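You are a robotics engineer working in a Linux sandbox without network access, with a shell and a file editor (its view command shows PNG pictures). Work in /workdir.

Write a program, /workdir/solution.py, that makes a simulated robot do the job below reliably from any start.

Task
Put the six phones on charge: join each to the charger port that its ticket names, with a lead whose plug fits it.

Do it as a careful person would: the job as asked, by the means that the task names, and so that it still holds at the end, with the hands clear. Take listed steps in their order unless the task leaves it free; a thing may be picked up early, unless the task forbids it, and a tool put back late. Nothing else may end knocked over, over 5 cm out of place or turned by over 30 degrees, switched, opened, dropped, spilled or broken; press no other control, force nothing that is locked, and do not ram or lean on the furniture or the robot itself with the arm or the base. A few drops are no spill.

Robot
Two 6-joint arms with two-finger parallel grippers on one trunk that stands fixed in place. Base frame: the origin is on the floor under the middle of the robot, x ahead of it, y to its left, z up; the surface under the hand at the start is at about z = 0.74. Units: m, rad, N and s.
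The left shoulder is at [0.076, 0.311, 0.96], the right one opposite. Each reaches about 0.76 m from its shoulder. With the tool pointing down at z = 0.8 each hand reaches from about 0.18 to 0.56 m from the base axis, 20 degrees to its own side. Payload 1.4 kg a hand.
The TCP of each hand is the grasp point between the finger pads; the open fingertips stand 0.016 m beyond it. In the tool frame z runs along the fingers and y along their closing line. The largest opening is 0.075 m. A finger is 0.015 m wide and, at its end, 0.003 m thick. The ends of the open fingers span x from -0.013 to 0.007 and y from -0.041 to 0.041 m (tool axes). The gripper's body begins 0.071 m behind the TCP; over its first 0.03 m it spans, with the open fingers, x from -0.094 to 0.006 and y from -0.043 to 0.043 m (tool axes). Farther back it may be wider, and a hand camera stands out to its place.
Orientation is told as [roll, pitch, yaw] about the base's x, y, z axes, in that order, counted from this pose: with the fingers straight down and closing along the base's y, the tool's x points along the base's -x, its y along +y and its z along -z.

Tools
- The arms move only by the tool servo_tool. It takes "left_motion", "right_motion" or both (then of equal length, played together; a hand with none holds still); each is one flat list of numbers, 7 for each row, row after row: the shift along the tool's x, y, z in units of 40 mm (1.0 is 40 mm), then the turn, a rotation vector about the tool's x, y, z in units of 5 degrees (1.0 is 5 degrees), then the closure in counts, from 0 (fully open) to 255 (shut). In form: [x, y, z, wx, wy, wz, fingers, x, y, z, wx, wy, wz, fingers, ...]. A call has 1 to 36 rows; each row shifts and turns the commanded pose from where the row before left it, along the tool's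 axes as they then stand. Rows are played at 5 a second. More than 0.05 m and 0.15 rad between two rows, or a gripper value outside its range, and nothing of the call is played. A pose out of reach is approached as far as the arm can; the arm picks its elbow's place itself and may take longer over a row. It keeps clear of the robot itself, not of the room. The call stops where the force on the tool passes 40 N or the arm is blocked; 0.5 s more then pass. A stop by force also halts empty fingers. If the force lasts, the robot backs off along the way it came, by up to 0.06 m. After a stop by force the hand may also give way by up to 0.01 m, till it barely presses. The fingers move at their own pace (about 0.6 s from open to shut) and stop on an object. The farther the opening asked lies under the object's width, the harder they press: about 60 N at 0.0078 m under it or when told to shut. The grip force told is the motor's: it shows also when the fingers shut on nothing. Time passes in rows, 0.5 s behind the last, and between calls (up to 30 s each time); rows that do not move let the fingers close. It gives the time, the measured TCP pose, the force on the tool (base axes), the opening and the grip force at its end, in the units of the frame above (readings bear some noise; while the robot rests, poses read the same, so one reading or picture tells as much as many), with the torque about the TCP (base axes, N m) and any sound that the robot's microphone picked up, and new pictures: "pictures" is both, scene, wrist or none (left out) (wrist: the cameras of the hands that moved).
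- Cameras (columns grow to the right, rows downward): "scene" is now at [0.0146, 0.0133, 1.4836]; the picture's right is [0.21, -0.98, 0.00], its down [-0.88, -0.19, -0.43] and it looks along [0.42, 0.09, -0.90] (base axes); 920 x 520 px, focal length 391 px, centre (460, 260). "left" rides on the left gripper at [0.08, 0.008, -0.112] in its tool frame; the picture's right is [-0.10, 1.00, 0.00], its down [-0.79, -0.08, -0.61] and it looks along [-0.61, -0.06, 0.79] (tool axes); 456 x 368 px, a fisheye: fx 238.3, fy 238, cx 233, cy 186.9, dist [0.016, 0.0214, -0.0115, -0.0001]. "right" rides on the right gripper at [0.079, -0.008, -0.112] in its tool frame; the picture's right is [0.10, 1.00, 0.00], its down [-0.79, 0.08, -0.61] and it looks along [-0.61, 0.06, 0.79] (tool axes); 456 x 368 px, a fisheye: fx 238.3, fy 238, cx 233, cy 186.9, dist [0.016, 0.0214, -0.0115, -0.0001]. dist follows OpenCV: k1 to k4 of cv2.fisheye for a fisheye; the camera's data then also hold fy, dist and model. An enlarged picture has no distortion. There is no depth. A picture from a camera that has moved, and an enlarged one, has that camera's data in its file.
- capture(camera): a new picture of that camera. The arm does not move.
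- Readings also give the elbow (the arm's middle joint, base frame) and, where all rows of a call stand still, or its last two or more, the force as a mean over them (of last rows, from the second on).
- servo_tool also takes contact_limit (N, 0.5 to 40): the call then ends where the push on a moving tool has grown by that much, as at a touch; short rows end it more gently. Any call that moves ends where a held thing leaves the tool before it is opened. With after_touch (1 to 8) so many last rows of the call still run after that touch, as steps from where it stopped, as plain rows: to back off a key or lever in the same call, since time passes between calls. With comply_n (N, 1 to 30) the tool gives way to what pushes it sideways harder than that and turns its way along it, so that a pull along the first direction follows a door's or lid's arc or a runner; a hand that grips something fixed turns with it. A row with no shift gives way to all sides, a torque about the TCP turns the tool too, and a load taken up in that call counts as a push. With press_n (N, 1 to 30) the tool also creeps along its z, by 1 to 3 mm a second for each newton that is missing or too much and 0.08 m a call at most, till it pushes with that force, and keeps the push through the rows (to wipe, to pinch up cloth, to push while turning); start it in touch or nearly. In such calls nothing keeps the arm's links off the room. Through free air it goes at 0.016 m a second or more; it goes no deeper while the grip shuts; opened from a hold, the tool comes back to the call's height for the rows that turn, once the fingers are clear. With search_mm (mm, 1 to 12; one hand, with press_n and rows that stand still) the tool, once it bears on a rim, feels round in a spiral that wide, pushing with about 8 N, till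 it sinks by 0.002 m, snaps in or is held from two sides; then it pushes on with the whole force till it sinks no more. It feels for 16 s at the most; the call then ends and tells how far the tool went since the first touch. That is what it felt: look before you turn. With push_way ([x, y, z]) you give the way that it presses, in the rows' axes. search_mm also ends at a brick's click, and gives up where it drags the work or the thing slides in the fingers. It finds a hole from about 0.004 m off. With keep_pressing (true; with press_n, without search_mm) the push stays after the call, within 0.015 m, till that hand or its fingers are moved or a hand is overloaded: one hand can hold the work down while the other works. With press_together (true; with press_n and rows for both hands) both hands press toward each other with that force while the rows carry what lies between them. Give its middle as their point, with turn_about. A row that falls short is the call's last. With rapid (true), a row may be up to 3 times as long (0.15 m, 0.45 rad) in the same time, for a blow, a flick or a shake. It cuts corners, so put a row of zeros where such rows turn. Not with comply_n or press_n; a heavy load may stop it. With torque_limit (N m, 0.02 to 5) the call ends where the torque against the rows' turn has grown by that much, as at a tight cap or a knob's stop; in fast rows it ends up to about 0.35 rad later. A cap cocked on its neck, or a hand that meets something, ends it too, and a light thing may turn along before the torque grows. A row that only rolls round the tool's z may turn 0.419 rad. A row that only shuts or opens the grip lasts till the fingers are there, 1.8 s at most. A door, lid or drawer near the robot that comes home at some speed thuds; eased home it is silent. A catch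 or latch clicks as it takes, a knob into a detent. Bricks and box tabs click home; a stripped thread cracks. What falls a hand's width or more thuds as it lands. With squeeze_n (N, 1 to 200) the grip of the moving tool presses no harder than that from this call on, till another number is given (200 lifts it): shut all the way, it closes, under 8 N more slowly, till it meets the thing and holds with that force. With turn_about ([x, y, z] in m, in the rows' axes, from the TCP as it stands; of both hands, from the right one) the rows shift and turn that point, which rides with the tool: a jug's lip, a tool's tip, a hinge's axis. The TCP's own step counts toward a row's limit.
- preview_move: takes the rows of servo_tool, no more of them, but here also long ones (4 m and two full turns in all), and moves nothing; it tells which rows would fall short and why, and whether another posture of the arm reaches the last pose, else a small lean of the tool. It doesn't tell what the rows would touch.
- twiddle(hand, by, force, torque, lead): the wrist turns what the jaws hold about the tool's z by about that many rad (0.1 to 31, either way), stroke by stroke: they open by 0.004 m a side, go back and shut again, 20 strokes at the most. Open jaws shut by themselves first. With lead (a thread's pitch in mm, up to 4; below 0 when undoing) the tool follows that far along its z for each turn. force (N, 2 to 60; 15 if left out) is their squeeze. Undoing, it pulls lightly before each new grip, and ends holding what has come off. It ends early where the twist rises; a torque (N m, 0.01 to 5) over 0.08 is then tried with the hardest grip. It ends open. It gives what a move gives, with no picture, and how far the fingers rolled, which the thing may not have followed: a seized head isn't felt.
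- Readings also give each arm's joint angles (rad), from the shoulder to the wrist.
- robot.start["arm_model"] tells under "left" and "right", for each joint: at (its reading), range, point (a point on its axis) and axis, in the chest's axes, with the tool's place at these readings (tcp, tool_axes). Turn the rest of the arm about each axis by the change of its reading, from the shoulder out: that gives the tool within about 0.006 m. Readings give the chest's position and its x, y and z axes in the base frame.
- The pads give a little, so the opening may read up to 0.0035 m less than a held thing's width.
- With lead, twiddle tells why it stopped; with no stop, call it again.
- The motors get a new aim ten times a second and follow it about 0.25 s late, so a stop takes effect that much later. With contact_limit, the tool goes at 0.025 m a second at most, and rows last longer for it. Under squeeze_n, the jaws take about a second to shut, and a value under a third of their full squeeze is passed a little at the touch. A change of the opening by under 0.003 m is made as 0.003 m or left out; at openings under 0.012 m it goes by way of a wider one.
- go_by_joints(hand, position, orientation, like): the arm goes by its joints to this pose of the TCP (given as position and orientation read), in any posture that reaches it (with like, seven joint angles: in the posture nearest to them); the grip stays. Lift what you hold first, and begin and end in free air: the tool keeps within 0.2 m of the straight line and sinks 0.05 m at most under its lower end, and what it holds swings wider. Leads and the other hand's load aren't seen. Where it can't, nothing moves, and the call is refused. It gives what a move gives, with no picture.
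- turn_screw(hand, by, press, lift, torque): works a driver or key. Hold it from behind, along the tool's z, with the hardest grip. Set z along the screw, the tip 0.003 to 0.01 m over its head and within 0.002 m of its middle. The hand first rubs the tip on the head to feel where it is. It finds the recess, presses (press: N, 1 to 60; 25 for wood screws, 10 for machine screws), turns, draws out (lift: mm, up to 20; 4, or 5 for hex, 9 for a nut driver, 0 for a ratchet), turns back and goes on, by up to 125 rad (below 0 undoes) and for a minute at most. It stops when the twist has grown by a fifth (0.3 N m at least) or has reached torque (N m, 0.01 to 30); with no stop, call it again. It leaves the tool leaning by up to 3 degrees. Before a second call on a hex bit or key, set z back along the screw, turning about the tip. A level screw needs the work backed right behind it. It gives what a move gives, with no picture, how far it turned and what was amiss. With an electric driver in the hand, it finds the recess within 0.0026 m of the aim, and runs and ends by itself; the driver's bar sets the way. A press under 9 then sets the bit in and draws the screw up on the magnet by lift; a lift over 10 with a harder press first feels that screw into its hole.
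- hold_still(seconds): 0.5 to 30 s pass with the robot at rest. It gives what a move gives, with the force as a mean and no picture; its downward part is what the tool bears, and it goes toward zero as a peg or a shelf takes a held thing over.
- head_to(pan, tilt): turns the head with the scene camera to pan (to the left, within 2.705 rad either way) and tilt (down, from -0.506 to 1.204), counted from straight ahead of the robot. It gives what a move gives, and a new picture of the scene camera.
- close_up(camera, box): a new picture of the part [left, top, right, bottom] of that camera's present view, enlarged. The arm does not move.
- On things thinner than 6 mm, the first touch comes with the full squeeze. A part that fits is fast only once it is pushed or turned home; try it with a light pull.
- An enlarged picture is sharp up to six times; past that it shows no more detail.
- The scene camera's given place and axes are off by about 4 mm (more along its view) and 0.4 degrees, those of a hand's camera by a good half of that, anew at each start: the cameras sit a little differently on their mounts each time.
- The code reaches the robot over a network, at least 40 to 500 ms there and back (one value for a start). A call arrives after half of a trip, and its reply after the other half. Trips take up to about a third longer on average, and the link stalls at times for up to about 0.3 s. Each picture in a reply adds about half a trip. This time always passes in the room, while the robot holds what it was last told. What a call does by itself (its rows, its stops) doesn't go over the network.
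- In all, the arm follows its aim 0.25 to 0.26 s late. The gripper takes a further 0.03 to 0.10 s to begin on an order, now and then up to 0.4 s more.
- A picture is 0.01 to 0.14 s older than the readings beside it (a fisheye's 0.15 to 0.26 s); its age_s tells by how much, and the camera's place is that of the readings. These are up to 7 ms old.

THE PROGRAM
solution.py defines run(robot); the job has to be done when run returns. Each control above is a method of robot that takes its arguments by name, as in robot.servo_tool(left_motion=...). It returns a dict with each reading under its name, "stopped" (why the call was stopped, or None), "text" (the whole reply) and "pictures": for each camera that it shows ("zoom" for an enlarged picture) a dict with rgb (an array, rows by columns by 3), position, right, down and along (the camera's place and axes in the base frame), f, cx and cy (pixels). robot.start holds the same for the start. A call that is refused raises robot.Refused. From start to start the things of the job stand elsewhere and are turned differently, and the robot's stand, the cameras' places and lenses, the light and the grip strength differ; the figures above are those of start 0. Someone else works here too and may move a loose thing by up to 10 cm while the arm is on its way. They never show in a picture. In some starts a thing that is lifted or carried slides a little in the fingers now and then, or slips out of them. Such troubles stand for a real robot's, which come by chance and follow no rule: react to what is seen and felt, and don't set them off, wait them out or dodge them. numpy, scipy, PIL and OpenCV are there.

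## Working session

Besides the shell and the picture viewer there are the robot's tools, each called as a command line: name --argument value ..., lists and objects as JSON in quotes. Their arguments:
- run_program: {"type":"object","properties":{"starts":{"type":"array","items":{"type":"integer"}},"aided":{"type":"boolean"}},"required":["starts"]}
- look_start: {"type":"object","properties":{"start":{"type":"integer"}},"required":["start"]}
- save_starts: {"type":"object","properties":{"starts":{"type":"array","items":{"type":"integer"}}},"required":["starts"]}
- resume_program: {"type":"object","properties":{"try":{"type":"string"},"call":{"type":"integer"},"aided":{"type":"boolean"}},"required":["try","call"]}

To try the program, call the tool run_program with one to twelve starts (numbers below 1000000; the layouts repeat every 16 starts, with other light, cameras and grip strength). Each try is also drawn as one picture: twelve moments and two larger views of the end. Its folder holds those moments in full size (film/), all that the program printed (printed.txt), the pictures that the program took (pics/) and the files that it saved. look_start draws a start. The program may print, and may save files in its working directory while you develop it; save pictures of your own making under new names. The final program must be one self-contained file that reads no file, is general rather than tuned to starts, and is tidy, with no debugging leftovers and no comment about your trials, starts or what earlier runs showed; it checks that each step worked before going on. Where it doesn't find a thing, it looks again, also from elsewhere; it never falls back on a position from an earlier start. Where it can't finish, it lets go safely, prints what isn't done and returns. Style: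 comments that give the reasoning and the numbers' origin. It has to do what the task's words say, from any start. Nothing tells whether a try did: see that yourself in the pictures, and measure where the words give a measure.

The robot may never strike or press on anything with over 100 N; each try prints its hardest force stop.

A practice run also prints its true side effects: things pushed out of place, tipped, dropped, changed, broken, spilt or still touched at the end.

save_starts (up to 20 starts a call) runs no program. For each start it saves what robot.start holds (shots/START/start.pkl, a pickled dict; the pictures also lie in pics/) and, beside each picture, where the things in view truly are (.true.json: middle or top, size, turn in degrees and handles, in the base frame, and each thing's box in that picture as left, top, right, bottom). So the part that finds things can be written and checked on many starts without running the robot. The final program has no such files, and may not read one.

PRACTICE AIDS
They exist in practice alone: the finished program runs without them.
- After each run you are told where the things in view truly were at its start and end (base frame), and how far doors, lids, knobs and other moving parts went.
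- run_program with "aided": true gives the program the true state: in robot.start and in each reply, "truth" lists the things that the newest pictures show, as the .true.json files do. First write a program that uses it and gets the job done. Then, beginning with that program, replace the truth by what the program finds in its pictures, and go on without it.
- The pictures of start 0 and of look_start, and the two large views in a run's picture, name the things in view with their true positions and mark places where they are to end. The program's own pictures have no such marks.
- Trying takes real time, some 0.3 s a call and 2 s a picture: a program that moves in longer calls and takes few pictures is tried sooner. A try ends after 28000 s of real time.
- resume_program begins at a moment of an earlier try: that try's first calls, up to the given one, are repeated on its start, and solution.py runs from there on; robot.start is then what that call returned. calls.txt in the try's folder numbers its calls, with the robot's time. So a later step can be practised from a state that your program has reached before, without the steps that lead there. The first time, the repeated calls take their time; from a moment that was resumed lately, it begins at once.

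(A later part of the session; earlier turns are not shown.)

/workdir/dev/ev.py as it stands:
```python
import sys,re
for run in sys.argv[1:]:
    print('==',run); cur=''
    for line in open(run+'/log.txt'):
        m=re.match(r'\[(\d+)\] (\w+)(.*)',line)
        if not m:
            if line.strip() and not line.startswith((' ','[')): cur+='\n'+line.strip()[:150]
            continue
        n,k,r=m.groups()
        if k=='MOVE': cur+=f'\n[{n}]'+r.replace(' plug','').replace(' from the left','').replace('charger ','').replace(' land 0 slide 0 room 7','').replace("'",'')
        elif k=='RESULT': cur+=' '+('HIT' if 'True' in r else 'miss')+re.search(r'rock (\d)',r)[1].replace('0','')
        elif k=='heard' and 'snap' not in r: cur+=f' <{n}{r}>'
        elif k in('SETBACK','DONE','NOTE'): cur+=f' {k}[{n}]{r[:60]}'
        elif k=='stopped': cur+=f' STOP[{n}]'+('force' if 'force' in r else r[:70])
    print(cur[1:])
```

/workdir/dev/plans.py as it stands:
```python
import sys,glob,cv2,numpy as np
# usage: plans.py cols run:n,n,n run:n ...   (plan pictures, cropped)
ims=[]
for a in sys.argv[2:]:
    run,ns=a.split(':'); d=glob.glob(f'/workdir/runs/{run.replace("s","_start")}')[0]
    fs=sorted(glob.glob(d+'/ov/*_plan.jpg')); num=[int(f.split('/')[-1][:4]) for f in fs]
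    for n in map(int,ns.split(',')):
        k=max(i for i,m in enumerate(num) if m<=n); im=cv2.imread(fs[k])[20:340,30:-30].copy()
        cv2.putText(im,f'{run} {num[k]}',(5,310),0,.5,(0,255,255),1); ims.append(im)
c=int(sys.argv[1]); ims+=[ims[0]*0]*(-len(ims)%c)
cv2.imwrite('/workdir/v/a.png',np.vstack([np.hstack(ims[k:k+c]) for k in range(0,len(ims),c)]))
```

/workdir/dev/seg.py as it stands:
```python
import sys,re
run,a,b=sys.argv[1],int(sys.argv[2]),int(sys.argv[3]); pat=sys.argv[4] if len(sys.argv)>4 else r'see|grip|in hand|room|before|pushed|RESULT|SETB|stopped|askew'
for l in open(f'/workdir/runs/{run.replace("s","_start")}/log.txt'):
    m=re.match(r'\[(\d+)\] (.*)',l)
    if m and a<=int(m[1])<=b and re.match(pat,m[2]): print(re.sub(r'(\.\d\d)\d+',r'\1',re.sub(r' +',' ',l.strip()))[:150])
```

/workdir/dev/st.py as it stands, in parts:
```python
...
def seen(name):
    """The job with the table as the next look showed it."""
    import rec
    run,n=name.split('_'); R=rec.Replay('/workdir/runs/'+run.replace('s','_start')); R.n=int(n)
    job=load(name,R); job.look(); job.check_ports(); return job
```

run_program --starts '[64,65,66,67,68,69,70,71,72,73,76,78]'

```text
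start 64: the program ran to its end; ended at 761 s after 496 calls; force stops 0; side effects: none; picture: runs/042_start64/film.png
truly, at the start (base frame, m): white lead middle [0.346, -0.005, 0.742]; white wide plug middle [0.488, -0.022, 0.744], turned -105.0 degrees; white small plug middle [0.478, -0.062, 0.744], turned -105.0 degrees; black lead middle [0.37, 0.342, 0.742]; black wide plug middle [0.514, 0.342, 0.744], turned -98.0 degrees; black pin plug middle [0.511, 0.3, 0.744], turned -98.0 degrees; yellow lead middle [0.37, -0.192, 0.742]; yellow wide plug middle [0.514, -0.171, 0.744], turned -112.0 degrees; yellow small plug middle [0.499, -0.21, 0.744], turned -112.0 degrees; teal lead middle [0.333, 0.289, 0.743]; teal wide plug middle [0.468, 0.248, 0.744], turned -110.0 degrees; teal small plug middle [0.455, 0.208, 0.744], turned -117.0 degrees; pink lead middle [0.301, 0.136, 0.742]; pink wide plug middle [0.433, 0.081, 0.744], turned -121.0 degrees; pink small plug middle [0.412, 0.044, 0.744], turned -121.0 degrees; brown lead middle [0.275, -0.083, 0.742]
truly, at the end (base frame, m): white lead middle [0.408, -0.02, 0.75]; white wide plug middle [0.531, 0.105, 0.772], turned -90.0 degrees; white small plug middle [0.532, -0.146, 0.772], turned -90.0 degrees; black lead middle [0.441, 0.149, 0.756]; black wide plug middle [0.53, 0.003, 0.772], turned -91.0 degrees; black pin plug middle [0.535, 0.271, 0.772], turned -90.0 degrees; yellow lead middle [0.403, -0.152, 0.752]; yellow wide plug middle [0.531, -0.031, 0.772], turned -90.0 degrees; yellow small plug middle [0.531, -0.234, 0.772], turned -90.0 degrees; teal lead middle [0.435, 0.208, 0.755]; teal wide plug middle [0.53, 0.071, 0.772], turned -90.0 degrees; teal small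 plug middle [0.531, 0.36, 0.772], turned -90.0 degrees; pink lead middle [0.423, 0.059, 0.754]; pink wide plug middle [0.53, -0.065, 0.772], turned -90.0 degrees; pink small plug middle [0.531, 0.186, 0.771], turned -89.0 degrees; brown lead middle [0.429, -0.142, 0.754]
T 658

start 65: the program ran to its end; ended at 955 s after 513 calls; force stops 0; side effects: none; picture: runs/042_start65/film.png
truly, at the start (base frame, m): white lead middle [0.309, 0.044, 0.742]; white wide plug middle [0.45, 0.021, 0.744], turned -108.0 degrees; white small plug middle [0.438, -0.019, 0.744], turned -108.0 degrees; black lead middle [0.308, 0.218, 0.742]; black wide plug middle [0.422, 0.305, 0.745], turned -64.0 degrees; black pin plug middle [0.446, 0.27, 0.744], turned -62.0 degrees; yellow lead middle [0.32, -0.236, 0.743]; yellow wide plug middle [0.461, -0.241, 0.744], turned -98.0 degrees; yellow small plug middle [0.458, -0.283, 0.744], turned -100.0 degrees; teal lead middle [0.297, 0.246, 0.743]; teal wide plug middle [0.438, 0.21, 0.745], turned -115.0 degrees; teal small plug middle [0.417, 0.169, 0.744], turned -111.0 degrees; pink lead middle [0.365, 0.107, 0.743]; pink wide plug middle [0.494, 0.176, 0.744], turned -94.0 degrees; pink small plug middle [0.492, 0.134, 0.744], turned -94.0 degrees; brown lead middle [0.295, -0.193, 0.742]
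truly, at the end (base frame, m): white lead middle [0.406, -0.023, 0.751]; white wide plug middle [0.531, 0.105, 0.772], turned -90.0 degrees; white small plug middle [0.531, -0.146, 0.772], turned -90.0 degrees; black lead middle [0.433, 0.149, 0.757]; black wide plug middle [0.53, 0.003, 0.771], turned -90.0 degrees; black pin plug middle [0.535, 0.272, 0.772], turned -90.0 degrees; yellow lead middle [0.399, -0.132, 0.752]; yellow wide plug middle [0.531, -0.031, 0.772], turned -90.0 degrees; yellow small plug middle [0.531, -0.234, 0.772], turned -90.0 degrees; teal lead middle [0.431, 0.204, 0.761]; teal wide plug middle [0.53, 0.071, 0.772], turned -90.0 degrees; teal small plug middle [0.531, 0.359, 0.772], turned -88.0 degrees; pink lead middle [0.426, 0.055, 0.754]; pink wide plug middle [0.53, -0.065, 0.772], turned -90.0 degrees; pink small plug middle [0.531, 0.186, 0.771], turned -90.0 degrees; brown lead middle [0.43, -0.145, 0.754]
T 740

start 66: the program ran to its end; ended at 735 s after 496 calls; force stops 0; side effects: none; picture: runs/042_start66/film.png
truly, at the start (base frame, m): white lead middle [0.325, 0.043, 0.743]; white wide plug middle [0.465, 0.013, 0.744], turned -112.0 degrees; white small plug middle [0.451, -0.027, 0.744], turned -111.0 degrees; black lead middle [0.337, 0.402, 0.742]; black wide plug middle [0.468, 0.344, 0.744], turned -122.0 degrees; black pin plug middle [0.449, 0.306, 0.744], turned -122.0 degrees; yellow lead middle [0.273, -0.22, 0.742]; yellow wide plug middle [0.413, -0.247, 0.744], turned -110.0 degrees; yellow small plug middle [0.4, -0.287, 0.744], turned -110.0 degrees; teal lead middle [0.313, 0.187, 0.742]; teal wide plug middle [0.45, 0.231, 0.744], turned -81.0 degrees; teal small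 plug middle [0.457, 0.189, 0.744], turned -81.0 degrees; pink lead middle [0.311, 0.113, 0.743]; pink wide plug middle [0.456, 0.128, 0.744], turned -91.0 degrees; pink small plug middle [0.45, 0.088, 0.744], turned -92.0 degrees; brown lead middle [0.337, -0.193, 0.742]
truly, at the end (base frame, m): white lead middle [0.406, -0.022, 0.752]; white wide plug middle [0.53, 0.105, 0.772], turned -90.0 degrees; white small plug middle [0.531, -0.146, 0.772], turned -90.0 degrees; black lead middle [0.417, 0.141, 0.76]; black wide plug middle [0.531, 0.003, 0.772], turned -90.0 degrees; black pin plug middle [0.535, 0.272, 0.772], turned 89.0 degrees; yellow lead middle [0.399, -0.129, 0.753]; yellow wide plug middle [0.531, -0.031, 0.772], turned -90.0 degrees; yellow small plug middle [0.532, -0.234, 0.772], turned -90.0 degrees; teal lead middle [0.438, 0.213, 0.754]; teal wide plug middle [0.53, 0.071, 0.772], turned -90.0 degrees; teal small plug middle [0.531, 0.36, 0.772], turned -89.0 degrees; pink lead middle [0.423, 0.059, 0.752]; pink wide plug middle [0.53, -0.065, 0.772], turned -90.0 degrees; pink small plug middle [0.531, 0.186, 0.772], turned -90.0 degrees; brown lead middle [0.432, -0.138, 0.754]
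T 646

start 67: the program ran to its end; ended at 961 s after 586 calls; force stops 0; side effects: none; picture: runs/042_start67/film.png
truly, at the start (base frame, m): white lead middle [0.354, 0.02, 0.744]; white wide plug middle [0.498, -0.008, 0.744], turned -109.0 degrees; white small plug middle [0.477, -0.046, 0.744], turned -106.0 degrees; black lead middle [0.358, 0.369, 0.742]; black wide plug middle [0.498, 0.394, 0.744], turned -88.0 degrees; black pin plug middle [0.504, 0.352, 0.744], turned -88.0 degrees; yellow lead middle [0.301, -0.305, 0.742]; yellow wide plug middle [0.407, -0.209, 0.744], turned -56.0 degrees; yellow small plug middle [0.431, -0.244, 0.744], turned -56.0 degrees; teal lead middle [0.331, 0.234, 0.742]; teal wide plug middle [0.469, 0.198, 0.744], turned -113.0 degrees; teal small plug middle [0.453, 0.159, 0.744], turned -113.0 degrees; pink lead middle [0.296, 0.034, 0.743]; pink wide plug middle [0.428, 0.087, 0.744], turned -77.0 degrees; pink small plug middle [0.44, 0.049, 0.744], turned -76.0 degrees; brown lead middle [0.261, -0.032, 0.742]
truly, at the end (base frame, m): white lead middle [0.43, -0.005, 0.756]; white wide plug middle [0.531, 0.105, 0.772], turned -90.0 degrees; white small plug middle [0.531, -0.146, 0.772], turned -90.0 degrees; black lead middle [0.427, 0.139, 0.754]; black wide plug middle [0.53, 0.003, 0.771], turned -91.0 degrees; black pin plug middle [0.535, 0.272, 0.772], turned -90.0 degrees; yellow lead middle [0.48, -0.203, 0.77]; yellow wide plug middle [0.53, -0.031, 0.772], turned -90.0 degrees; yellow small plug middle [0.529, -0.23, 0.772], turned -110.0 degrees; teal lead middle [0.433, 0.215, 0.752]; teal wide plug middle [0.53, 0.071, 0.772], turned -90.0 degrees; teal small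 plug middle [0.532, 0.36, 0.772], turned -90.0 degrees; pink lead middle [0.45, 0.01, 0.758]; pink wide plug middle [0.53, -0.065, 0.772], turned -90.0 degrees; pink small plug middle [0.532, 0.185, 0.772], turned -89.0 degrees; brown lead middle [0.455, -0.115, 0.758]
T 850

start 68: the program ran to its end; ended at 1076 s after 530 calls; force stops 0; side effects: none; picture: runs/042_start68/film.png
truly, at the start (base frame, m): white lead middle [0.309, -0.064, 0.742]; white wide plug middle [0.451, -0.047, 0.744], turned -92.0 degrees; white small plug middle [0.45, -0.089, 0.744], turned -92.0 degrees; black lead middle [0.337, 0.281, 0.742]; black wide plug middle [0.479, 0.293, 0.744], turned -94.0 degrees; black pin plug middle [0.481, 0.25, 0.744], turned -94.0 degrees; yellow lead middle [0.315, -0.32, 0.742]; yellow wide plug middle [0.453, -0.284, 0.744], turned -84.0 degrees; yellow small plug middle [0.458, -0.326, 0.744], turned -84.0 degrees; teal lead middle [0.362, 0.137, 0.742]; teal wide plug middle [0.483, 0.213, 0.744], turned -66.0 degrees; teal small plug middle [0.501, 0.175, 0.744], turned -66.0 degrees; pink lead middle [0.294, 0.036, 0.742]; pink wide plug middle [0.434, 0.066, 0.744], turned -87.0 degrees; pink small plug middle [0.437, 0.024, 0.744], turned -87.0 degrees; brown lead middle [0.372, -0.169, 0.742]
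truly, at the end (base frame, m): white lead middle [0.406, -0.018, 0.752]; white wide plug middle [0.531, 0.105, 0.772], turned -90.0 degrees; white small plug middle [0.531, -0.146, 0.772], turned -90.0 degrees; black lead middle [0.439, 0.14, 0.752]; black wide plug middle [0.53, 0.003, 0.772], turned -91.0 degrees; black pin plug middle [0.535, 0.272, 0.772], turned -90.0 degrees; yellow lead middle [0.399, -0.13, 0.752]; yellow wide plug middle [0.531, -0.031, 0.772], turned -90.0 degrees; yellow small plug middle [0.531, -0.234, 0.771], turned -90.0 degrees; teal lead middle [0.442, 0.208, 0.756]; teal wide plug middle [0.531, 0.071, 0.772], turned -90.0 degrees; teal small plug middle [0.531, 0.359, 0.772], turned -90.0 degrees; pink lead middle [0.424, 0.059, 0.75]; pink wide plug middle [0.53, -0.065, 0.772], turned -90.0 degrees; pink small plug middle [0.531, 0.185, 0.771], turned -88.0 degrees; brown lead middle [0.43, -0.141, 0.754]
T 796

start 69: the program ran to its end; ended at 888 s after 544 calls; force stops 0; side effects: none; picture: runs/042_start69/film.png
truly, at the start (base frame, m): white lead middle [0.296, 0.008, 0.742]; white wide plug middle [0.438, 0.022, 0.744], turned -93.0 degrees; white small plug middle [0.437, -0.02, 0.744], turned -93.0 degrees; black lead middle [0.298, 0.276, 0.742]; black wide plug middle [0.415, 0.358, 0.744], turned -65.0 degrees; black pin plug middle [0.438, 0.322, 0.744], turned -63.0 degrees; yellow lead middle [0.318, -0.215, 0.743]; yellow wide plug middle [0.454, -0.248, 0.744], turned -109.0 degrees; yellow small plug middle [0.445, -0.29, 0.744], turned -114.0 degrees; teal lead middle [0.376, 0.253, 0.743]; teal wide plug middle [0.517, 0.234, 0.744], turned -103.0 degrees; teal small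 plug middle [0.509, 0.193, 0.744], turned -108.0 degrees; pink lead middle [0.333, 0.159, 0.742]; pink wide plug middle [0.474, 0.131, 0.744], turned -110.0 degrees; pink small plug middle [0.46, 0.091, 0.744], turned -110.0 degrees; brown lead middle [0.278, -0.153, 0.742]
truly, at the end (base frame, m): white lead middle [0.406, -0.021, 0.751]; white wide plug middle [0.531, 0.105, 0.772], turned -90.0 degrees; white small plug middle [0.531, -0.146, 0.772], turned -90.0 degrees; black lead middle [0.428, 0.145, 0.756]; black wide plug middle [0.53, 0.003, 0.772], turned -91.0 degrees; black pin plug middle [0.535, 0.271, 0.772], turned -89.0 degrees; yellow lead middle [0.399, -0.13, 0.751]; yellow wide plug middle [0.531, -0.031, 0.772], turned -90.0 degrees; yellow small plug middle [0.531, -0.234, 0.772], turned -90.0 degrees; teal lead middle [0.455, 0.211, 0.753]; teal wide plug middle [0.53, 0.071, 0.772], turned -90.0 degrees; teal small plug middle [0.531, 0.36, 0.772], turned -89.0 degrees; pink lead middle [0.421, 0.065, 0.753]; pink wide plug middle [0.53, -0.065, 0.772], turned -91.0 degrees; pink small plug middle [0.532, 0.186, 0.772], turned -90.0 degrees; brown lead middle [0.429, -0.142, 0.755]
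T 736

start 70: the program ran to its end; ended at 919 s after 512 calls; force stops 0; side effects: none; picture: runs/042_start70/film.png
truly, at the start (base frame, m): white lead middle [0.354, -0.001, 0.743]; white wide plug middle [0.491, -0.037, 0.744], turned -112.0 degrees; white small plug middle [0.478, -0.077, 0.744], turned -113.0 degrees; black lead middle [0.359, 0.327, 0.742]; black wide plug middle [0.495, 0.371, 0.744], turned -80.0 degrees; black pin plug middle [0.507, 0.33, 0.744], turned -80.0 degrees; yellow lead middle [0.278, -0.307, 0.742]; yellow wide plug middle [0.396, -0.226, 0.744], turned -64.0 degrees; yellow small plug middle [0.415, -0.263, 0.744], turned -64.0 degrees; teal lead middle [0.362, 0.175, 0.742]; teal wide plug middle [0.488, 0.185, 0.744], turned -66.0 degrees; teal small plug middle [0.506, 0.147, 0.744], turned -67.0 degrees; pink lead middle [0.332, 0.044, 0.743]; pink wide plug middle [0.45, 0.126, 0.744], turned -66.0 degrees; pink small plug middle [0.468, 0.088, 0.744], turned -64.0 degrees; brown lead middle [0.324, -0.142, 0.742]
truly, at the end (base frame, m): white lead middle [0.433, -0.007, 0.752]; white wide plug middle [0.531, 0.105, 0.772], turned -90.0 degrees; white small plug middle [0.531, -0.145, 0.772], turned -90.0 degrees; black lead middle [0.43, 0.13, 0.754]; black wide plug middle [0.53, 0.003, 0.772], turned -90.0 degrees; black pin plug middle [0.535, 0.272, 0.772], turned -90.0 degrees; yellow lead middle [0.399, -0.13, 0.752]; yellow wide plug middle [0.531, -0.031, 0.772], turned -90.0 degrees; yellow small plug middle [0.531, -0.234, 0.771], turned -90.0 degrees; teal lead middle [0.461, 0.164, 0.763]; teal wide plug middle [0.53, 0.071, 0.772], turned -90.0 degrees; teal small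 plug middle [0.531, 0.359, 0.772], turned -89.0 degrees; pink lead middle [0.44, 0.052, 0.756]; pink wide plug middle [0.53, -0.065, 0.772], turned -90.0 degrees; pink small plug middle [0.531, 0.185, 0.772], turned -90.0 degrees; brown lead middle [0.431, -0.142, 0.751]
T 728

start 71: the program ran to its end; ended at 884 s after 605 calls; force stops 0; side effects: none; picture: runs/042_start71/film.png
truly, at the start (base frame, m): white lead middle [0.324, 0.064, 0.744]; white wide plug middle [0.455, 0.006, 0.744], turned -122.0 degrees; white small plug middle [0.433, -0.029, 0.744], turned -123.0 degrees; black lead middle [0.297, 0.249, 0.742]; black wide plug middle [0.414, 0.332, 0.744], turned -63.0 degrees; black pin plug middle [0.437, 0.297, 0.744], turned -63.0 degrees; yellow lead middle [0.317, -0.173, 0.743]; yellow wide plug middle [0.458, -0.207, 0.744], turned -112.0 degrees; yellow small plug middle [0.437, -0.247, 0.744], turned -108.0 degrees; teal lead middle [0.367, 0.109, 0.743]; teal wide plug middle [0.487, 0.187, 0.744], turned -67.0 degrees; teal small plug middle [0.505, 0.15, 0.744], turned -67.0 degrees; pink lead middle [0.311, 0.1, 0.745]; pink wide plug middle [0.447, 0.146, 0.744], turned -79.0 degrees; pink small plug middle [0.454, 0.104, 0.744], turned -78.0 degrees; brown lead middle [0.304, -0.196, 0.743]
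truly, at the end (base frame, m): white lead middle [0.436, 0.034, 0.751]; white wide plug middle [0.53, 0.105, 0.772], turned -90.0 degrees; white small plug middle [0.532, -0.146, 0.771], turned -91.0 degrees; black lead middle [0.423, 0.143, 0.751]; black wide plug middle [0.53, 0.003, 0.772], turned -91.0 degrees; black pin plug middle [0.535, 0.272, 0.772], turned -90.0 degrees; yellow lead middle [0.435, -0.189, 0.756]; yellow wide plug middle [0.53, -0.031, 0.772], turned -89.0 degrees; yellow small plug middle [0.531, -0.234, 0.772], turned -90.0 degrees; teal lead middle [0.44, 0.201, 0.755]; teal wide plug middle [0.53, 0.071, 0.772], turned -90.0 degrees; teal small plug middle [0.531, 0.359, 0.772], turned -89.0 degrees; pink lead middle [0.451, 0.1, 0.753]; pink wide plug middle [0.53, -0.065, 0.772], turned -91.0 degrees; pink small plug middle [0.531, 0.186, 0.772], turned -90.0 degrees; brown lead middle [0.458, -0.139, 0.759]
T 803

start 72: the program ran to its end; ended at 760 s after 504 calls; force stops 0; side effects: none; picture: runs/042_start72/film.png
truly, at the start (base frame, m): white lead middle [0.333, -0.013, 0.742]; white wide plug middle [0.473, 0.021, 0.744], turned -86.0 degrees; white small plug middle [0.476, -0.021, 0.744], turned -86.0 degrees; black lead middle [0.343, 0.351, 0.742]; black wide plug middle [0.483, 0.379, 0.744], turned -87.0 degrees; black pin plug middle [0.49, 0.337, 0.744], turned -87.0 degrees; yellow lead middle [0.378, -0.304, 0.742]; yellow wide plug middle [0.505, -0.237, 0.744], turned -71.0 degrees; yellow small plug middle [0.519, -0.277, 0.744], turned -71.0 degrees; teal lead middle [0.326, 0.212, 0.742]; teal wide plug middle [0.462, 0.256, 0.744], turned -81.0 degrees; teal small plug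 middle [0.47, 0.214, 0.744], turned -81.0 degrees; pink lead middle [0.332, 0.063, 0.742]; pink wide plug middle [0.463, 0.12, 0.744], turned -73.0 degrees; pink small plug middle [0.474, 0.079, 0.744], turned -71.0 degrees; brown lead middle [0.29, -0.102, 0.742]
truly, at the end (base frame, m): white lead middle [0.406, -0.022, 0.751]; white wide plug middle [0.53, 0.105, 0.772], turned -90.0 degrees; white small plug middle [0.531, -0.146, 0.772], turned -90.0 degrees; black lead middle [0.413, 0.153, 0.758]; black wide plug middle [0.53, 0.003, 0.772], turned -91.0 degrees; black pin plug middle [0.535, 0.272, 0.772], turned -90.0 degrees; yellow lead middle [0.399, -0.134, 0.752]; yellow wide plug middle [0.53, -0.031, 0.772], turned -90.0 degrees; yellow small plug middle [0.531, -0.234, 0.771], turned -90.0 degrees; teal lead middle [0.434, 0.212, 0.756]; teal wide plug middle [0.531, 0.071, 0.772], turned -90.0 degrees; teal small plug middle [0.531, 0.36, 0.771], turned -90.0 degrees; pink lead middle [0.422, 0.061, 0.754]; pink wide plug middle [0.53, -0.065, 0.772], turned -90.0 degrees; pink small plug middle [0.531, 0.185, 0.772], turned -89.0 degrees; brown lead middle [0.429, -0.142, 0.754]
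T 634

start 73: the program ran to its end; ended at 829 s after 515 calls; force stops 0; side effects: none; picture: runs/042_start73/film.png
truly, at the start (base frame, m): white lead middle [0.313, -0.098, 0.743]; white wide plug middle [0.433, -0.012, 0.744], turned -61.0 degrees; white small plug middle [0.448, -0.06, 0.744], turned -63.0 degrees; black lead middle [0.365, 0.314, 0.742]; black wide plug middle [0.492, 0.289, 0.744], turned -89.0 degrees; black pin plug middle [0.498, 0.247, 0.744], turned -89.0 degrees; yellow lead middle [0.369, -0.37, 0.742]; yellow wide plug middle [0.486, -0.287, 0.744], turned -63.0 degrees; yellow small plug middle [0.505, -0.325, 0.744], turned -63.0 degrees; teal lead middle [0.301, 0.261, 0.742]; teal wide plug middle [0.443, 0.248, 0.744], turned -104.0 degrees; teal small plug middle [0.434, 0.207, 0.744], turned -104.0 degrees; pink lead middle [0.345, 0.031, 0.742]; pink wide plug middle [0.454, 0.122, 0.744], turned -59.0 degrees; pink small plug middle [0.478, 0.087, 0.744], turned -59.0 degrees; brown lead middle [0.339, -0.085, 0.743]
truly, at the end (base frame, m): white lead middle [0.417, -0.045, 0.752]; white wide plug middle [0.53, 0.105, 0.772], turned -90.0 degrees; white small plug middle [0.532, -0.146, 0.772], turned -90.0 degrees; black lead middle [0.46, 0.175, 0.761]; black wide plug middle [0.53, 0.003, 0.772], turned -91.0 degrees; black pin plug middle [0.535, 0.272, 0.772], turned -90.0 degrees; yellow lead middle [0.422, -0.139, 0.754]; yellow wide plug middle [0.531, -0.031, 0.772], turned -90.0 degrees; yellow small plug middle [0.531, -0.234, 0.772], turned -90.0 degrees; teal lead middle [0.432, 0.215, 0.756]; teal wide plug middle [0.531, 0.071, 0.772], turned -90.0 degrees; teal small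 plug middle [0.531, 0.36, 0.772], turned -90.0 degrees; pink lead middle [0.423, 0.061, 0.753]; pink wide plug middle [0.531, -0.065, 0.772], turned -90.0 degrees; pink small plug middle [0.531, 0.186, 0.772], turned -90.0 degrees; brown lead middle [0.433, -0.127, 0.754]
T 707

start 76: the program ran to its end; ended at 975 s after 579 calls; force stops 1, the hardest at 40 N; side effects: none; picture: runs/042_start76/film.png
truly, at the start (base frame, m): white lead middle [0.379, -0.156, 0.743]; white wide plug middle [0.505, -0.099, 0.744], turned -72.0 degrees; white small plug middle [0.519, -0.139, 0.744], turned -72.0 degrees; black lead middle [0.33, 0.277, 0.742]; black wide plug middle [0.461, 0.33, 0.744], turned -77.0 degrees; black pin plug middle [0.478, 0.292, 0.744], turned -76.0 degrees; yellow lead middle [0.368, -0.276, 0.742]; yellow wide plug middle [0.487, -0.196, 0.744], turned -65.0 degrees; yellow small plug middle [0.506, -0.234, 0.744], turned -65.0 degrees; teal lead middle [0.335, 0.224, 0.743]; teal wide plug middle [0.477, 0.209, 0.744], turned -104.0 degrees; teal small plug middle [0.468, 0.168, 0.744], turned -105.0 degrees; pink lead middle [0.344, 0.103, 0.742]; pink wide plug middle [0.486, 0.116, 0.744], turned -93.0 degrees; pink small plug middle [0.485, 0.074, 0.744], turned -93.0 degrees; brown lead middle [0.293, -0.069, 0.742]
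truly, at the end (base frame, m): white lead middle [0.405, -0.024, 0.753]; white wide plug middle [0.531, 0.105, 0.772], turned -90.0 degrees; white small plug middle [0.53, -0.145, 0.772], turned -95.0 degrees; black lead middle [0.42, 0.15, 0.758]; black wide plug middle [0.53, 0.003, 0.772], turned -90.0 degrees; black pin plug middle [0.535, 0.272, 0.772], turned -90.0 degrees; yellow lead middle [0.401, -0.131, 0.751]; yellow wide plug middle [0.531, -0.031, 0.772], turned -90.0 degrees; yellow small plug middle [0.531, -0.234, 0.771], turned -90.0 degrees; teal lead middle [0.434, 0.215, 0.754]; teal wide plug middle [0.53, 0.071, 0.772], turned -90.0 degrees; teal small plug middle [0.531, 0.36, 0.772], turned -90.0 degrees; pink lead middle [0.423, 0.06, 0.751]; pink wide plug middle [0.53, -0.065, 0.772], turned -90.0 degrees; pink small plug middle [0.531, 0.186, 0.772], turned -90.0 degrees; brown lead middle [0.428, -0.145, 0.757]
T 816

start 78: the program ran to its end; ended at 757 s after 500 calls; force stops 0; side effects: none; picture: runs/042_start78/film.png
truly, at the start (base frame, m): white lead middle [0.277, -0.007, 0.742]; white wide plug middle [0.417, 0.018, 0.744], turned -88.0 degrees; white small plug middle [0.42, -0.024, 0.744], turned -88.0 degrees; black lead middle [0.276, 0.271, 0.743]; black wide plug middle [0.409, 0.336, 0.744], turned -76.0 degrees; black pin plug middle [0.415, 0.294, 0.744], turned -70.0 degrees; yellow lead middle [0.328, -0.378, 0.742]; yellow wide plug middle [0.428, -0.276, 0.744], turned -53.0 degrees; yellow small plug middle [0.454, -0.309, 0.744], turned -53.0 degrees; teal lead middle [0.31, 0.264, 0.743]; teal wide plug middle [0.435, 0.197, 0.744], turned -123.0 degrees; teal small plug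 middle [0.411, 0.162, 0.744], turned -128.0 degrees; pink lead middle [0.361, 0.067, 0.742]; pink wide plug middle [0.5, 0.038, 0.744], turned -110.0 degrees; pink small plug middle [0.486, -0.002, 0.744], turned -110.0 degrees; brown lead middle [0.312, -0.179, 0.742]
truly, at the end (base frame, m): white lead middle [0.406, -0.022, 0.751]; white wide plug middle [0.531, 0.105, 0.772], turned -90.0 degrees; white small plug middle [0.531, -0.146, 0.772], turned -90.0 degrees; black lead middle [0.46, 0.147, 0.763]; black wide plug middle [0.53, 0.003, 0.772], turned -91.0 degrees; black pin plug middle [0.535, 0.272, 0.772], turned -91.0 degrees; yellow lead middle [0.486, -0.087, 0.767]; yellow wide plug middle [0.531, -0.031, 0.772], turned -90.0 degrees; yellow small plug middle [0.53, -0.232, 0.772], turned -96.0 degrees; teal lead middle [0.465, 0.196, 0.761]; teal wide plug middle [0.531, 0.071, 0.772], turned -90.0 degrees; teal small plug middle [0.531, 0.359, 0.772], turned -88.0 degrees; pink lead middle [0.425, 0.066, 0.75]; pink wide plug middle [0.53, -0.065, 0.772], turned -90.0 degrees; pink small plug middle [0.531, 0.186, 0.772], turned -90.0 degrees; brown lead middle [0.43, -0.144, 0.753]
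T 695
```

```bash
cd /workdir; python3 dev/ev.py runs/042_start{67,71,76,78,69} | cut -c1-260; for s in 64 65 66 68 70 72 73; do python3 dev/ev.py runs/042_start$s | grep -E '==|SETBACK|miss|<|tow|DONE|lost|reseat' | cut -c1-220; done
```

```text
== runs/042_start67
[47] white wide [-47. -27.] -18 port 1 [l, r] q1.47   HIT
[81] brown wide [-153. -108.] -29 port 3 [l, r] q1.49   HIT
[118] white small [-39. -78.] -31 phone 4 [l, r] q1.49   miss HIT
[180] pink small [-91.  65.] 13 phone 3 [l, r] q0.96 land 0 slide 29 room -2   NOTE[180] tow right [-225.  -44.] [ -3. -45.] -5 NOTE[187] tow grip 3.1 4.6
[196] yellow wide [-137. -231.] 33 port 5 [r] q1.49   HIT
[231] yellow small [-101. -264.] -25 phone 5 [r] q1.50   HIT
[270] brown pin [-143. -199.] -15 phone 6 [l, r] q1.21 land -3 slide 40 room -2   NOTE[270] tow right [-257. -133.] [-45.   0.] -2 NOTE[277] tow grip 2.3 0.1 SETBACK[278] the fingers did not close on one cord
[285] brown pin [-143. -199.] -15 phone 6 [l, r] q1.21 land -3 slide 40 room -2   NOTE[285] tow left [-266. -120.] [-2. 45.] -6 NOTE[292] tow grip 2.6 5.5
[301] pink wide [-112.   76.] 39 port 6 [l, r] q1.13 land 0 slide 0 room -2   NOTE[301] tow left [-173.   27.] [-78.  16.] 7 NOTE[308] tow grip 2.9 8.2
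[317] teal wide [-76. 179.] -23 port 2 [l] q1.49   HIT
[351] black pin [-44. 331.] 2 phone 2 [l] q1.48   HIT
[389] teal small [-65. 138.] 19 phone 1 [l] q1.48   HIT
[429] pink wide [-160.   82.] 35 port 6 [l, r] q1.50   HIT
[470] brown pin [-176. -197.] -36 phone 6 [l, r] q1.21 land 0 slide 37 room -2   HIT
[505] pink small [-123.   63.] 60 phone 3 [l, r] q1.50 land 21 slide 0 room 2   HIT
[546] black wide [-47. 372.] 1 port 4 [l] q1.48   HIT DONE[586] 12
== runs/042_start71
[47] white wide [-90. -11.] -31 port 1 [l, r] q1.48   HIT
[87] teal wide [-58. 165.] 23 port 2 [l] q1.50   HIT
[123] black pin [-110.  273.] 27 phone 2 [l] q1.47   HIT
[157] teal small [-39. 128.] 23 phone 1 [l] q1.50   HIT
[196] white small [-102.    1.] -75 phone 4 [l, r] q1.46  HOLD0/14 HIT
[236] pink wide [-72. 134.] -48 port 6 [l] q1.16 land -12 slide 8 room 3   HIT
[274] pink small [-46. 104.] -25 phone 3 [l] q1.50 land -9 slide 0 room 4   HIT
[317] black wide [-129.  314.] 10 port 4 [l] q1.45   HIT
[357] yellow wide [ -87. -225.] -22 port 5 [r] q1.50   HIT
[392] yellow small [-100. -268.] -28 phone 5 [r] q1.50   HIT
[431] brown pin [ -67. -137.] -56 phone 6 [l, r] q0.90 land 0 slide 37 room -2   NOTE[431] tow right [-116.  -99.] [-65. -47.] 10 STOP[438]: stopped in row 2 (right hand): the held thing left the tool; the com NOTE[438] tow grip 3.1 6.5
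[447] brown pin [-112. -155.] -24 phone 6 [l, r] q1.34 land 21 slide 0 room 5   SETBACK[459] the fingers closed on something else than the brown pin plu
[467] brown pin [-115. -169.] -33 phone 6 [l, r] q1.48   HIT
[501] brown wide [ -48. -123.] 80 port 3 [r] q1.05 land 0 slide 16 room -2   NOTE[501] tow right [ -56. -168.] [-80.   2.] 3 NOTE[508] tow grip 2.4 0.1 SETBACK[509] the fingers did not close on one cord
[516] white small reseat phone 4 [right] SETBACK[523] the fingers closed on something else than the white small p
[531] white small reseat phone 4 [right] miss3
[550] brown wide [ -35. -128.] 70 port 3 [r] q1.46 land 0 slide 18 room -17  HOLD5/-12 NOTE[550] tow right [ -59. -180.] [-71. -36.] -2 NOTE[557] tow grip 2.9 6.1
[566] brown wide [ -93. -156.] 42 port 3 [r] q1.42 land -24 slide 26 room 7   HIT DONE[605] 12
== runs/042_start76
[47] pink wide [-59.  96.] -3 port 6 [l] q1.50   HIT
[81] teal small [-76. 149.] -14 phone 1 [l] q1.50   HIT
[120] pink small [-54.  51.] 38 phone 3 [l, r] q1.50   HIT
[160] teal wide [-62. 193.] -48 port 2 [l] q1.49 land 0 slide 1 room 7   HIT
[201] white wide [ -40. -120.] 18 port 1 [r] q1.48   NOTE[215] handed over
[226] white small [ -25. -159.] 14 phone 4 [r] q1.47   HIT
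[269] white wide [-145.  102.] 45 port 1 [l, r] q1.47 land -3 slide 0 room 7   HIT
[308] black pin [-58. 269.] 33 phone 2 [l] q1.47   HIT
[346] black wide [-84. 308.] 13 port 4 [l] q1.21 land -42 slide 64 room 7   HIT
[384] brown pin [-132. -164.] -20 phone 6 [l, r] q1.46 land -12 slide 0 room 7   STOP[412]: stopped in row 10 (right hand): the arm was blocked; the commanded p STOP[413]: stopped in row 9 (right hand): the arm was blocked; the commanded po STOP[414]: stopped 
[436] brown wide [-114. -144.] 28 port 3 [r] q1.31 land -30 slide 45 room 7   STOP[452]force SETBACK[452] the arm was stopped
[463] brown wide [-134.  -22.] 50 port 3 [l, r] q1.44 land -3 slide 20 room 7   HIT
[500] yellow wide [ -58. -217.] 25 port 5 [r] q1.49   HIT
[539] yellow small [ -30. -256.] -2 phone 5 [r] q1.49   HIT DONE[579] 12
== runs/042_start78
[47] white small [-125.  -43.] 2 phone 4 [l, r] q1.49   HIT
[87] pink wide [-45.  20.] -20 port 6 [l, r] q1.50   HIT
[124] pink small [-57. -20.] -22 phone 3 [l, r] q1.50   HIT
[165] white wide [-119.    1.] 19 port 1 [l, r] q1.25 land 6 slide 0 room 7   HIT
[203] yellow small [ -90. -330.] 37 phone 5 [r] q1.49   HIT
[242] brown pin [ -89. -212.] 2 phone 6 [r] q1.49   HIT
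[277] yellow wide [-100. -279.] -25 port 5 [r] q1.31 land -6 slide 0 room 6   HIT
[316] brown wide [ -93. -171.] 5 port 3 [r] q1.48 land -12 slide 10 room 7   HIT
[353] teal wide [-110.  179.] -32 port 2 [l] q1.49   HIT
[389] teal small [-130.  118.] 5 phone 1 [l, r] q0.87 land -12 slide 16 room 7   HIT
[430] black wide [-128.  308.] 70 port 4 [l] q1.47   HIT
[466] black pin [-98. 255.] 110 phone 2 [l] q0.87  HOLD0/-14 HIT DONE[500] 12
== runs/042_start69
[47] white wide [-108.    3.] -2 port 1 [l, r] q1.47   HIT
[83] brown wide [-133. -122.] 13 port 3 [l, r] q1.48   HIT
[118] white small [-107.  -40.] -1 phone 4 [l, r] q1.49   HIT
[160] yellow wide [ -91. -262.] -37 port 5 [r] q1.50   HIT
[195] yellow small [ -98. -307.] -35 phone 5 [r] q1.50   HIT
[234] brown pin [-104. -162.] -52 phone 6 [l, r] q1.50 land 18 slide 0 room 6   HIT
[270] pink wide [-71. 112.] -20 port 6 [l] q1.49   HIT
[306] teal small [-36. 173.] -17 phone 1 [l] q1.50   HIT
[345] pink small [-69.  64.] 20 phone 3 [l, r] q1.50 land 0 slide 0 room -2   NOTE[345] tow right [-237.  -53.] [-38. -71.] -16 NOTE[352] tow grip 2.1 0.0 SETBACK[353] the fingers did not close on one cord
[360] pink small [-69.  64.] 20 phone 3 [l, r] q1.50 land 3 slide 0 room -2   NOTE[360] tow left [-191.    6.] [-43.  14.] -15 NOTE[367] tow grip 2.8 3.7
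[376] pink small [-103.   67.] 14 phone 3 [l, r] q1.30 land -42 slide 39 room 3   HIT
[417] teal wide [-31. 217.] -29 port 2 [l] q1.49   HIT
[455] black wide [-129.  335.] 25 port 4 [l] q1.46   HIT
[493] black pin [-104.  292.] 56 phone 2 [l] q1.42 land 0 slide 36 room -2   NOTE[493] tow left [-146.  229.] [-79.  -9.] 12 NOTE[500] tow grip 3.0 6.1
[509] black pin [-158.  291.] 56 phone 2 [l] q1.47   STOP[534]: stopped in row 12 (left hand): the arm was blocked; the commanded po HIT3 DONE[544] 12
== runs/042_start64
[455] teal small [-63. 180.] 43 phone 1 [l] q1.50 land 21 slide 0 room 7   HIT DONE[496] 12
== runs/042_start65
[459] black wide [-69. 305.] 57 port 4 [l] q1.42 land 3 slide 9 room -1   NOTE[459] tow left [-94. 266.] [-76.  25.] 4 NOTE[466] tow grip 2.6 7.6
[475] black wide [-119.  324.] 58 port 4 [l] q1.43 land 21 slide 0 room 3   HIT DONE[513] 12
== runs/042_start66
[457] yellow small [-142. -304.] -42 phone 5 [r] q1.50   HIT DONE[496] 12
== runs/042_start68
[198] teal wide [-18. 179.] -49 port 2 [l] q1.13 land 0 slide 0 room -14  HOLD5/12 NOTE[198] tow left [-92. 240.] [-21. -40.] 11 NOTE[205] tow grip 2.7 8.5
[214] teal wide [-21. 170.] -28 port 2 [l] q1.05 land 0 slide 0 room -23  HOLD5/12 NOTE[214] tow left [-47. 185.] [-66.  45.] 16 NOTE[221] tow grip 2.9 8.3
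[489] yellow small [ -83. -340.] -40 phone 5 [r] q1.50 land -30 slide 0 room 7   HIT DONE[530] 12
== runs/042_start70
[229] teal wide [-57. 163.] 23 port 2 [l] q1.11 land 0 slide 34 room -2   NOTE[229] tow left [-96. 148.] [-35.  28.] 12 NOTE[236] tow grip 2.8 6.7
[470] yellow small [-120. -281.] -35 phone 5 [r] q1.49 land -18 slide 4 room 7   HIT DONE[512] 12
== runs/042_start72
[462] black wide [-62. 357.] 3 port 4 [l] q1.46 land -9 slide 0 room 7   HIT DONE[504] 12
== runs/042_start73
[197] brown wide [ -16. -109.] -56 port 3 [l, r] q1.42 land 0 slide 0 room -13  HOLD5/12 NOTE[197] tow right [-36. -76.] [-39.  23.] 18 NOTE[204] tow grip 3.0 5.4
[477] teal wide [-109.  196.] -47 port 2 [l] q1.47   HIT DONE[515] 12
```

```bash
cd /workdir && python3 dev/plans.py 2 042s67:231,270,301,470,505,586
```

```text
(no output)
```

View /workdir/v/a.png

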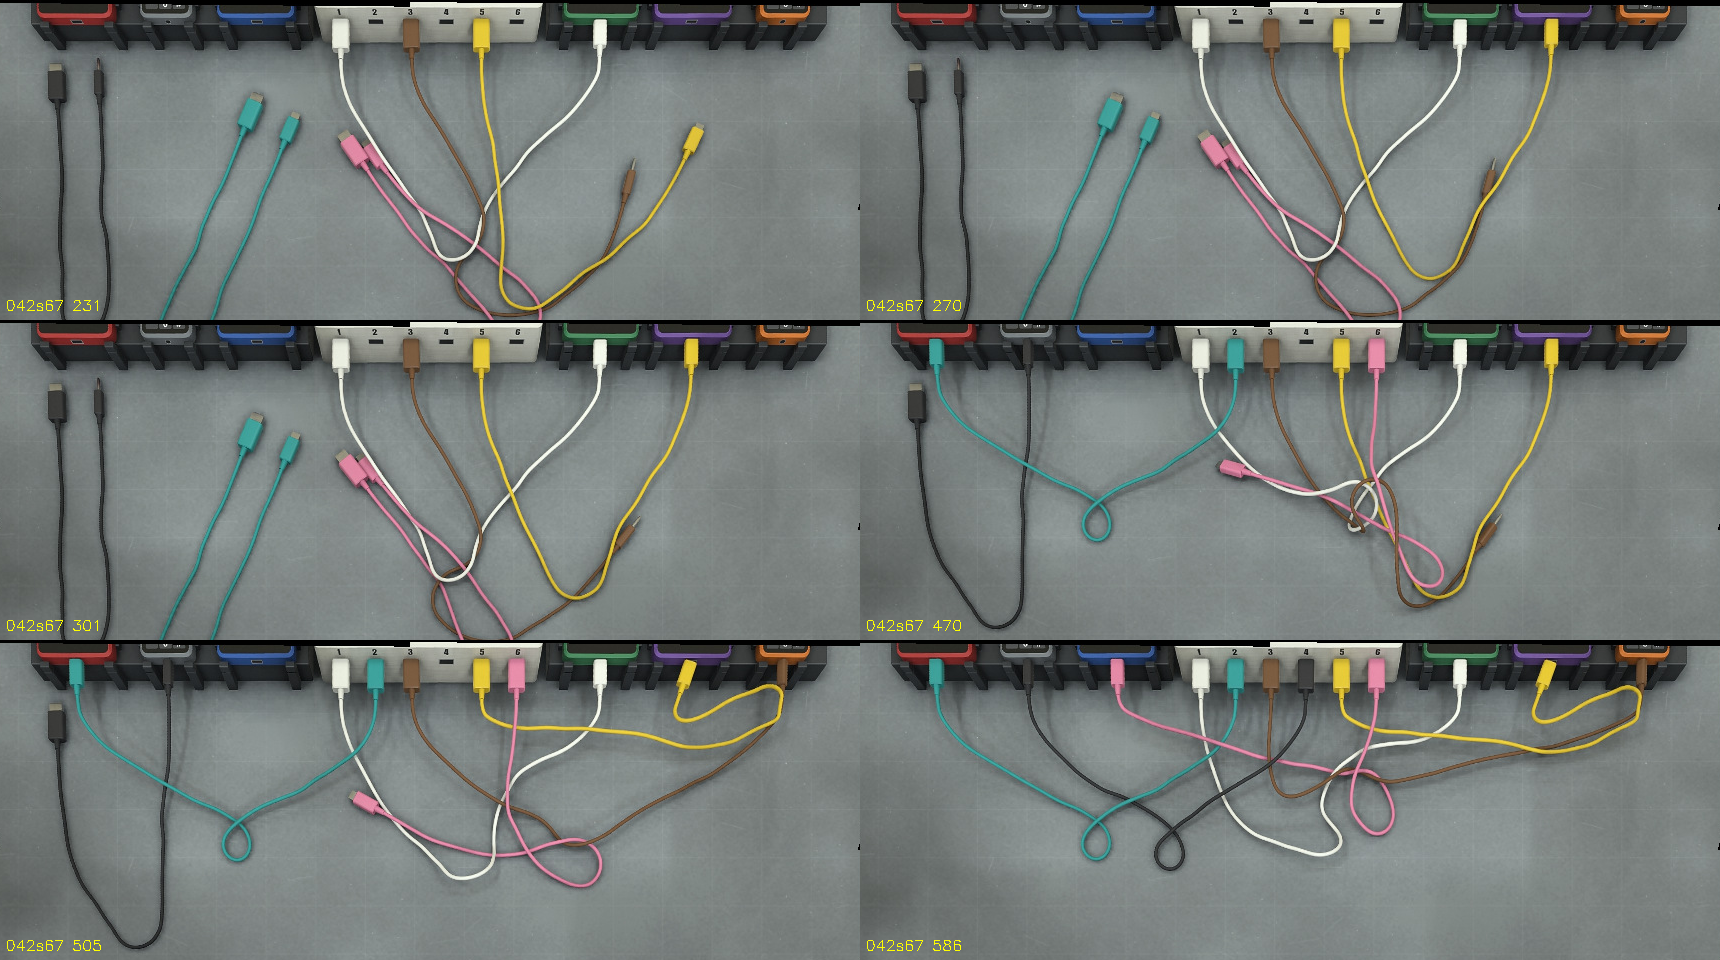

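```bash
cd /workdir && python3 dev/seg.py 042s67 470 505 'see|grip|strange|in hand|at phone 5' | cut -c1-150; ls runs/042_start67/ov | awk '$0>="0470" && $0<="0506"' | tr '\n' ' '; grep 'at phone 5' runs/042_start67/log.txt | tail -4
```

```text
[470] at phone 5 from the left yellow small plug 0.99 x 0.7 a -0.7
[474] see brown pin plug share 0.74 [ 1.16 0.57 -1.6 -32.1 1.13 -0.09] first 0.70
[476] see brown pin plug share 0.80 [ 0.34 -1.11 -0.81 -0.78 -0.01 -0.24] first 0.80
[480] grip 7.0
[481] in hand share 0.74 [ 0.06 -0.09 0.07 24.66 0.08 0.4 ] first 0.41
[481] strange [0. 0.]
[483] in hand share 0.62 [-0.44 -0.04 -0.04 25.94 0.37 0.38] first 0.45
[483] strange [0.]
[487] in hand share 0.63 [-0.4 -0.06 -0.01 27.1 -0.05 0.25] first 0.46
[505] at phone 5 from the left yellow small plug 1.00 x -1.3 a -18.9
0470a_plan.jpg 0473a_loc.jpg 0474a_seen.jpg 0476a_seen.jpg 0481a_held.jpg 0483a_held.jpg 0487a_held.jpg 0489a_loc.jpg 0491a_loc.jpg 0505a_plan.jpg [470] at phone 5 from the left yellow small plug 0.99 x 0.7 a -0.7
[505] at phone 5 from the left yellow small plug 1.00 x -1.3 a -18.9
[546] at phone 5 from the left yellow small plug 1.00 x -1.5 a -19.7
[586] at phone 5 from the left yellow small plug 1.00 x -1.6 a -20.1
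```

```bash
cd /workdir && cat > dev/sheet.py <<'E'
import sys,glob,cv2,numpy as np
# usage: sheet.py cols height run:n,n,... (overlay pictures by call number)
ims=[]; H=int(sys.argv[2])
for a in sys.argv[3:]:
    run,ns=a.split(':'); d='/workdir/runs/'+run.replace('s','_start')
    for n in ns.split(','):
        for f in sorted(glob.glob(f'{d}/ov/{int(n):04d}*')):
            im=cv2.imread(f); im=cv2.resize(im,(im.shape[1]*H//im.shape[0],H)); cv2.putText(im,f.split('/')[-1][:-4],(5,15),0,.5,(0,255,255),1); ims.append(im)
W=max(i.shape[1] for i in ims); ims=[np.pad(i,((0,0),(0,W-i.shape[1]),(0,0))) for i in ims]
c=int(sys.argv[1]); ims+=[ims[0]*0]*(-len(ims)%c)
cv2.imwrite('/workdir/v/a.png',np.vstack([np.hstack(ims[k:k+c]) for k in range(0,len(ims),c)]))
E
python3 dev/sheet.py 4 400 042s67:473,474,476,481,483,487,489,491
```

```text
(no output)
```

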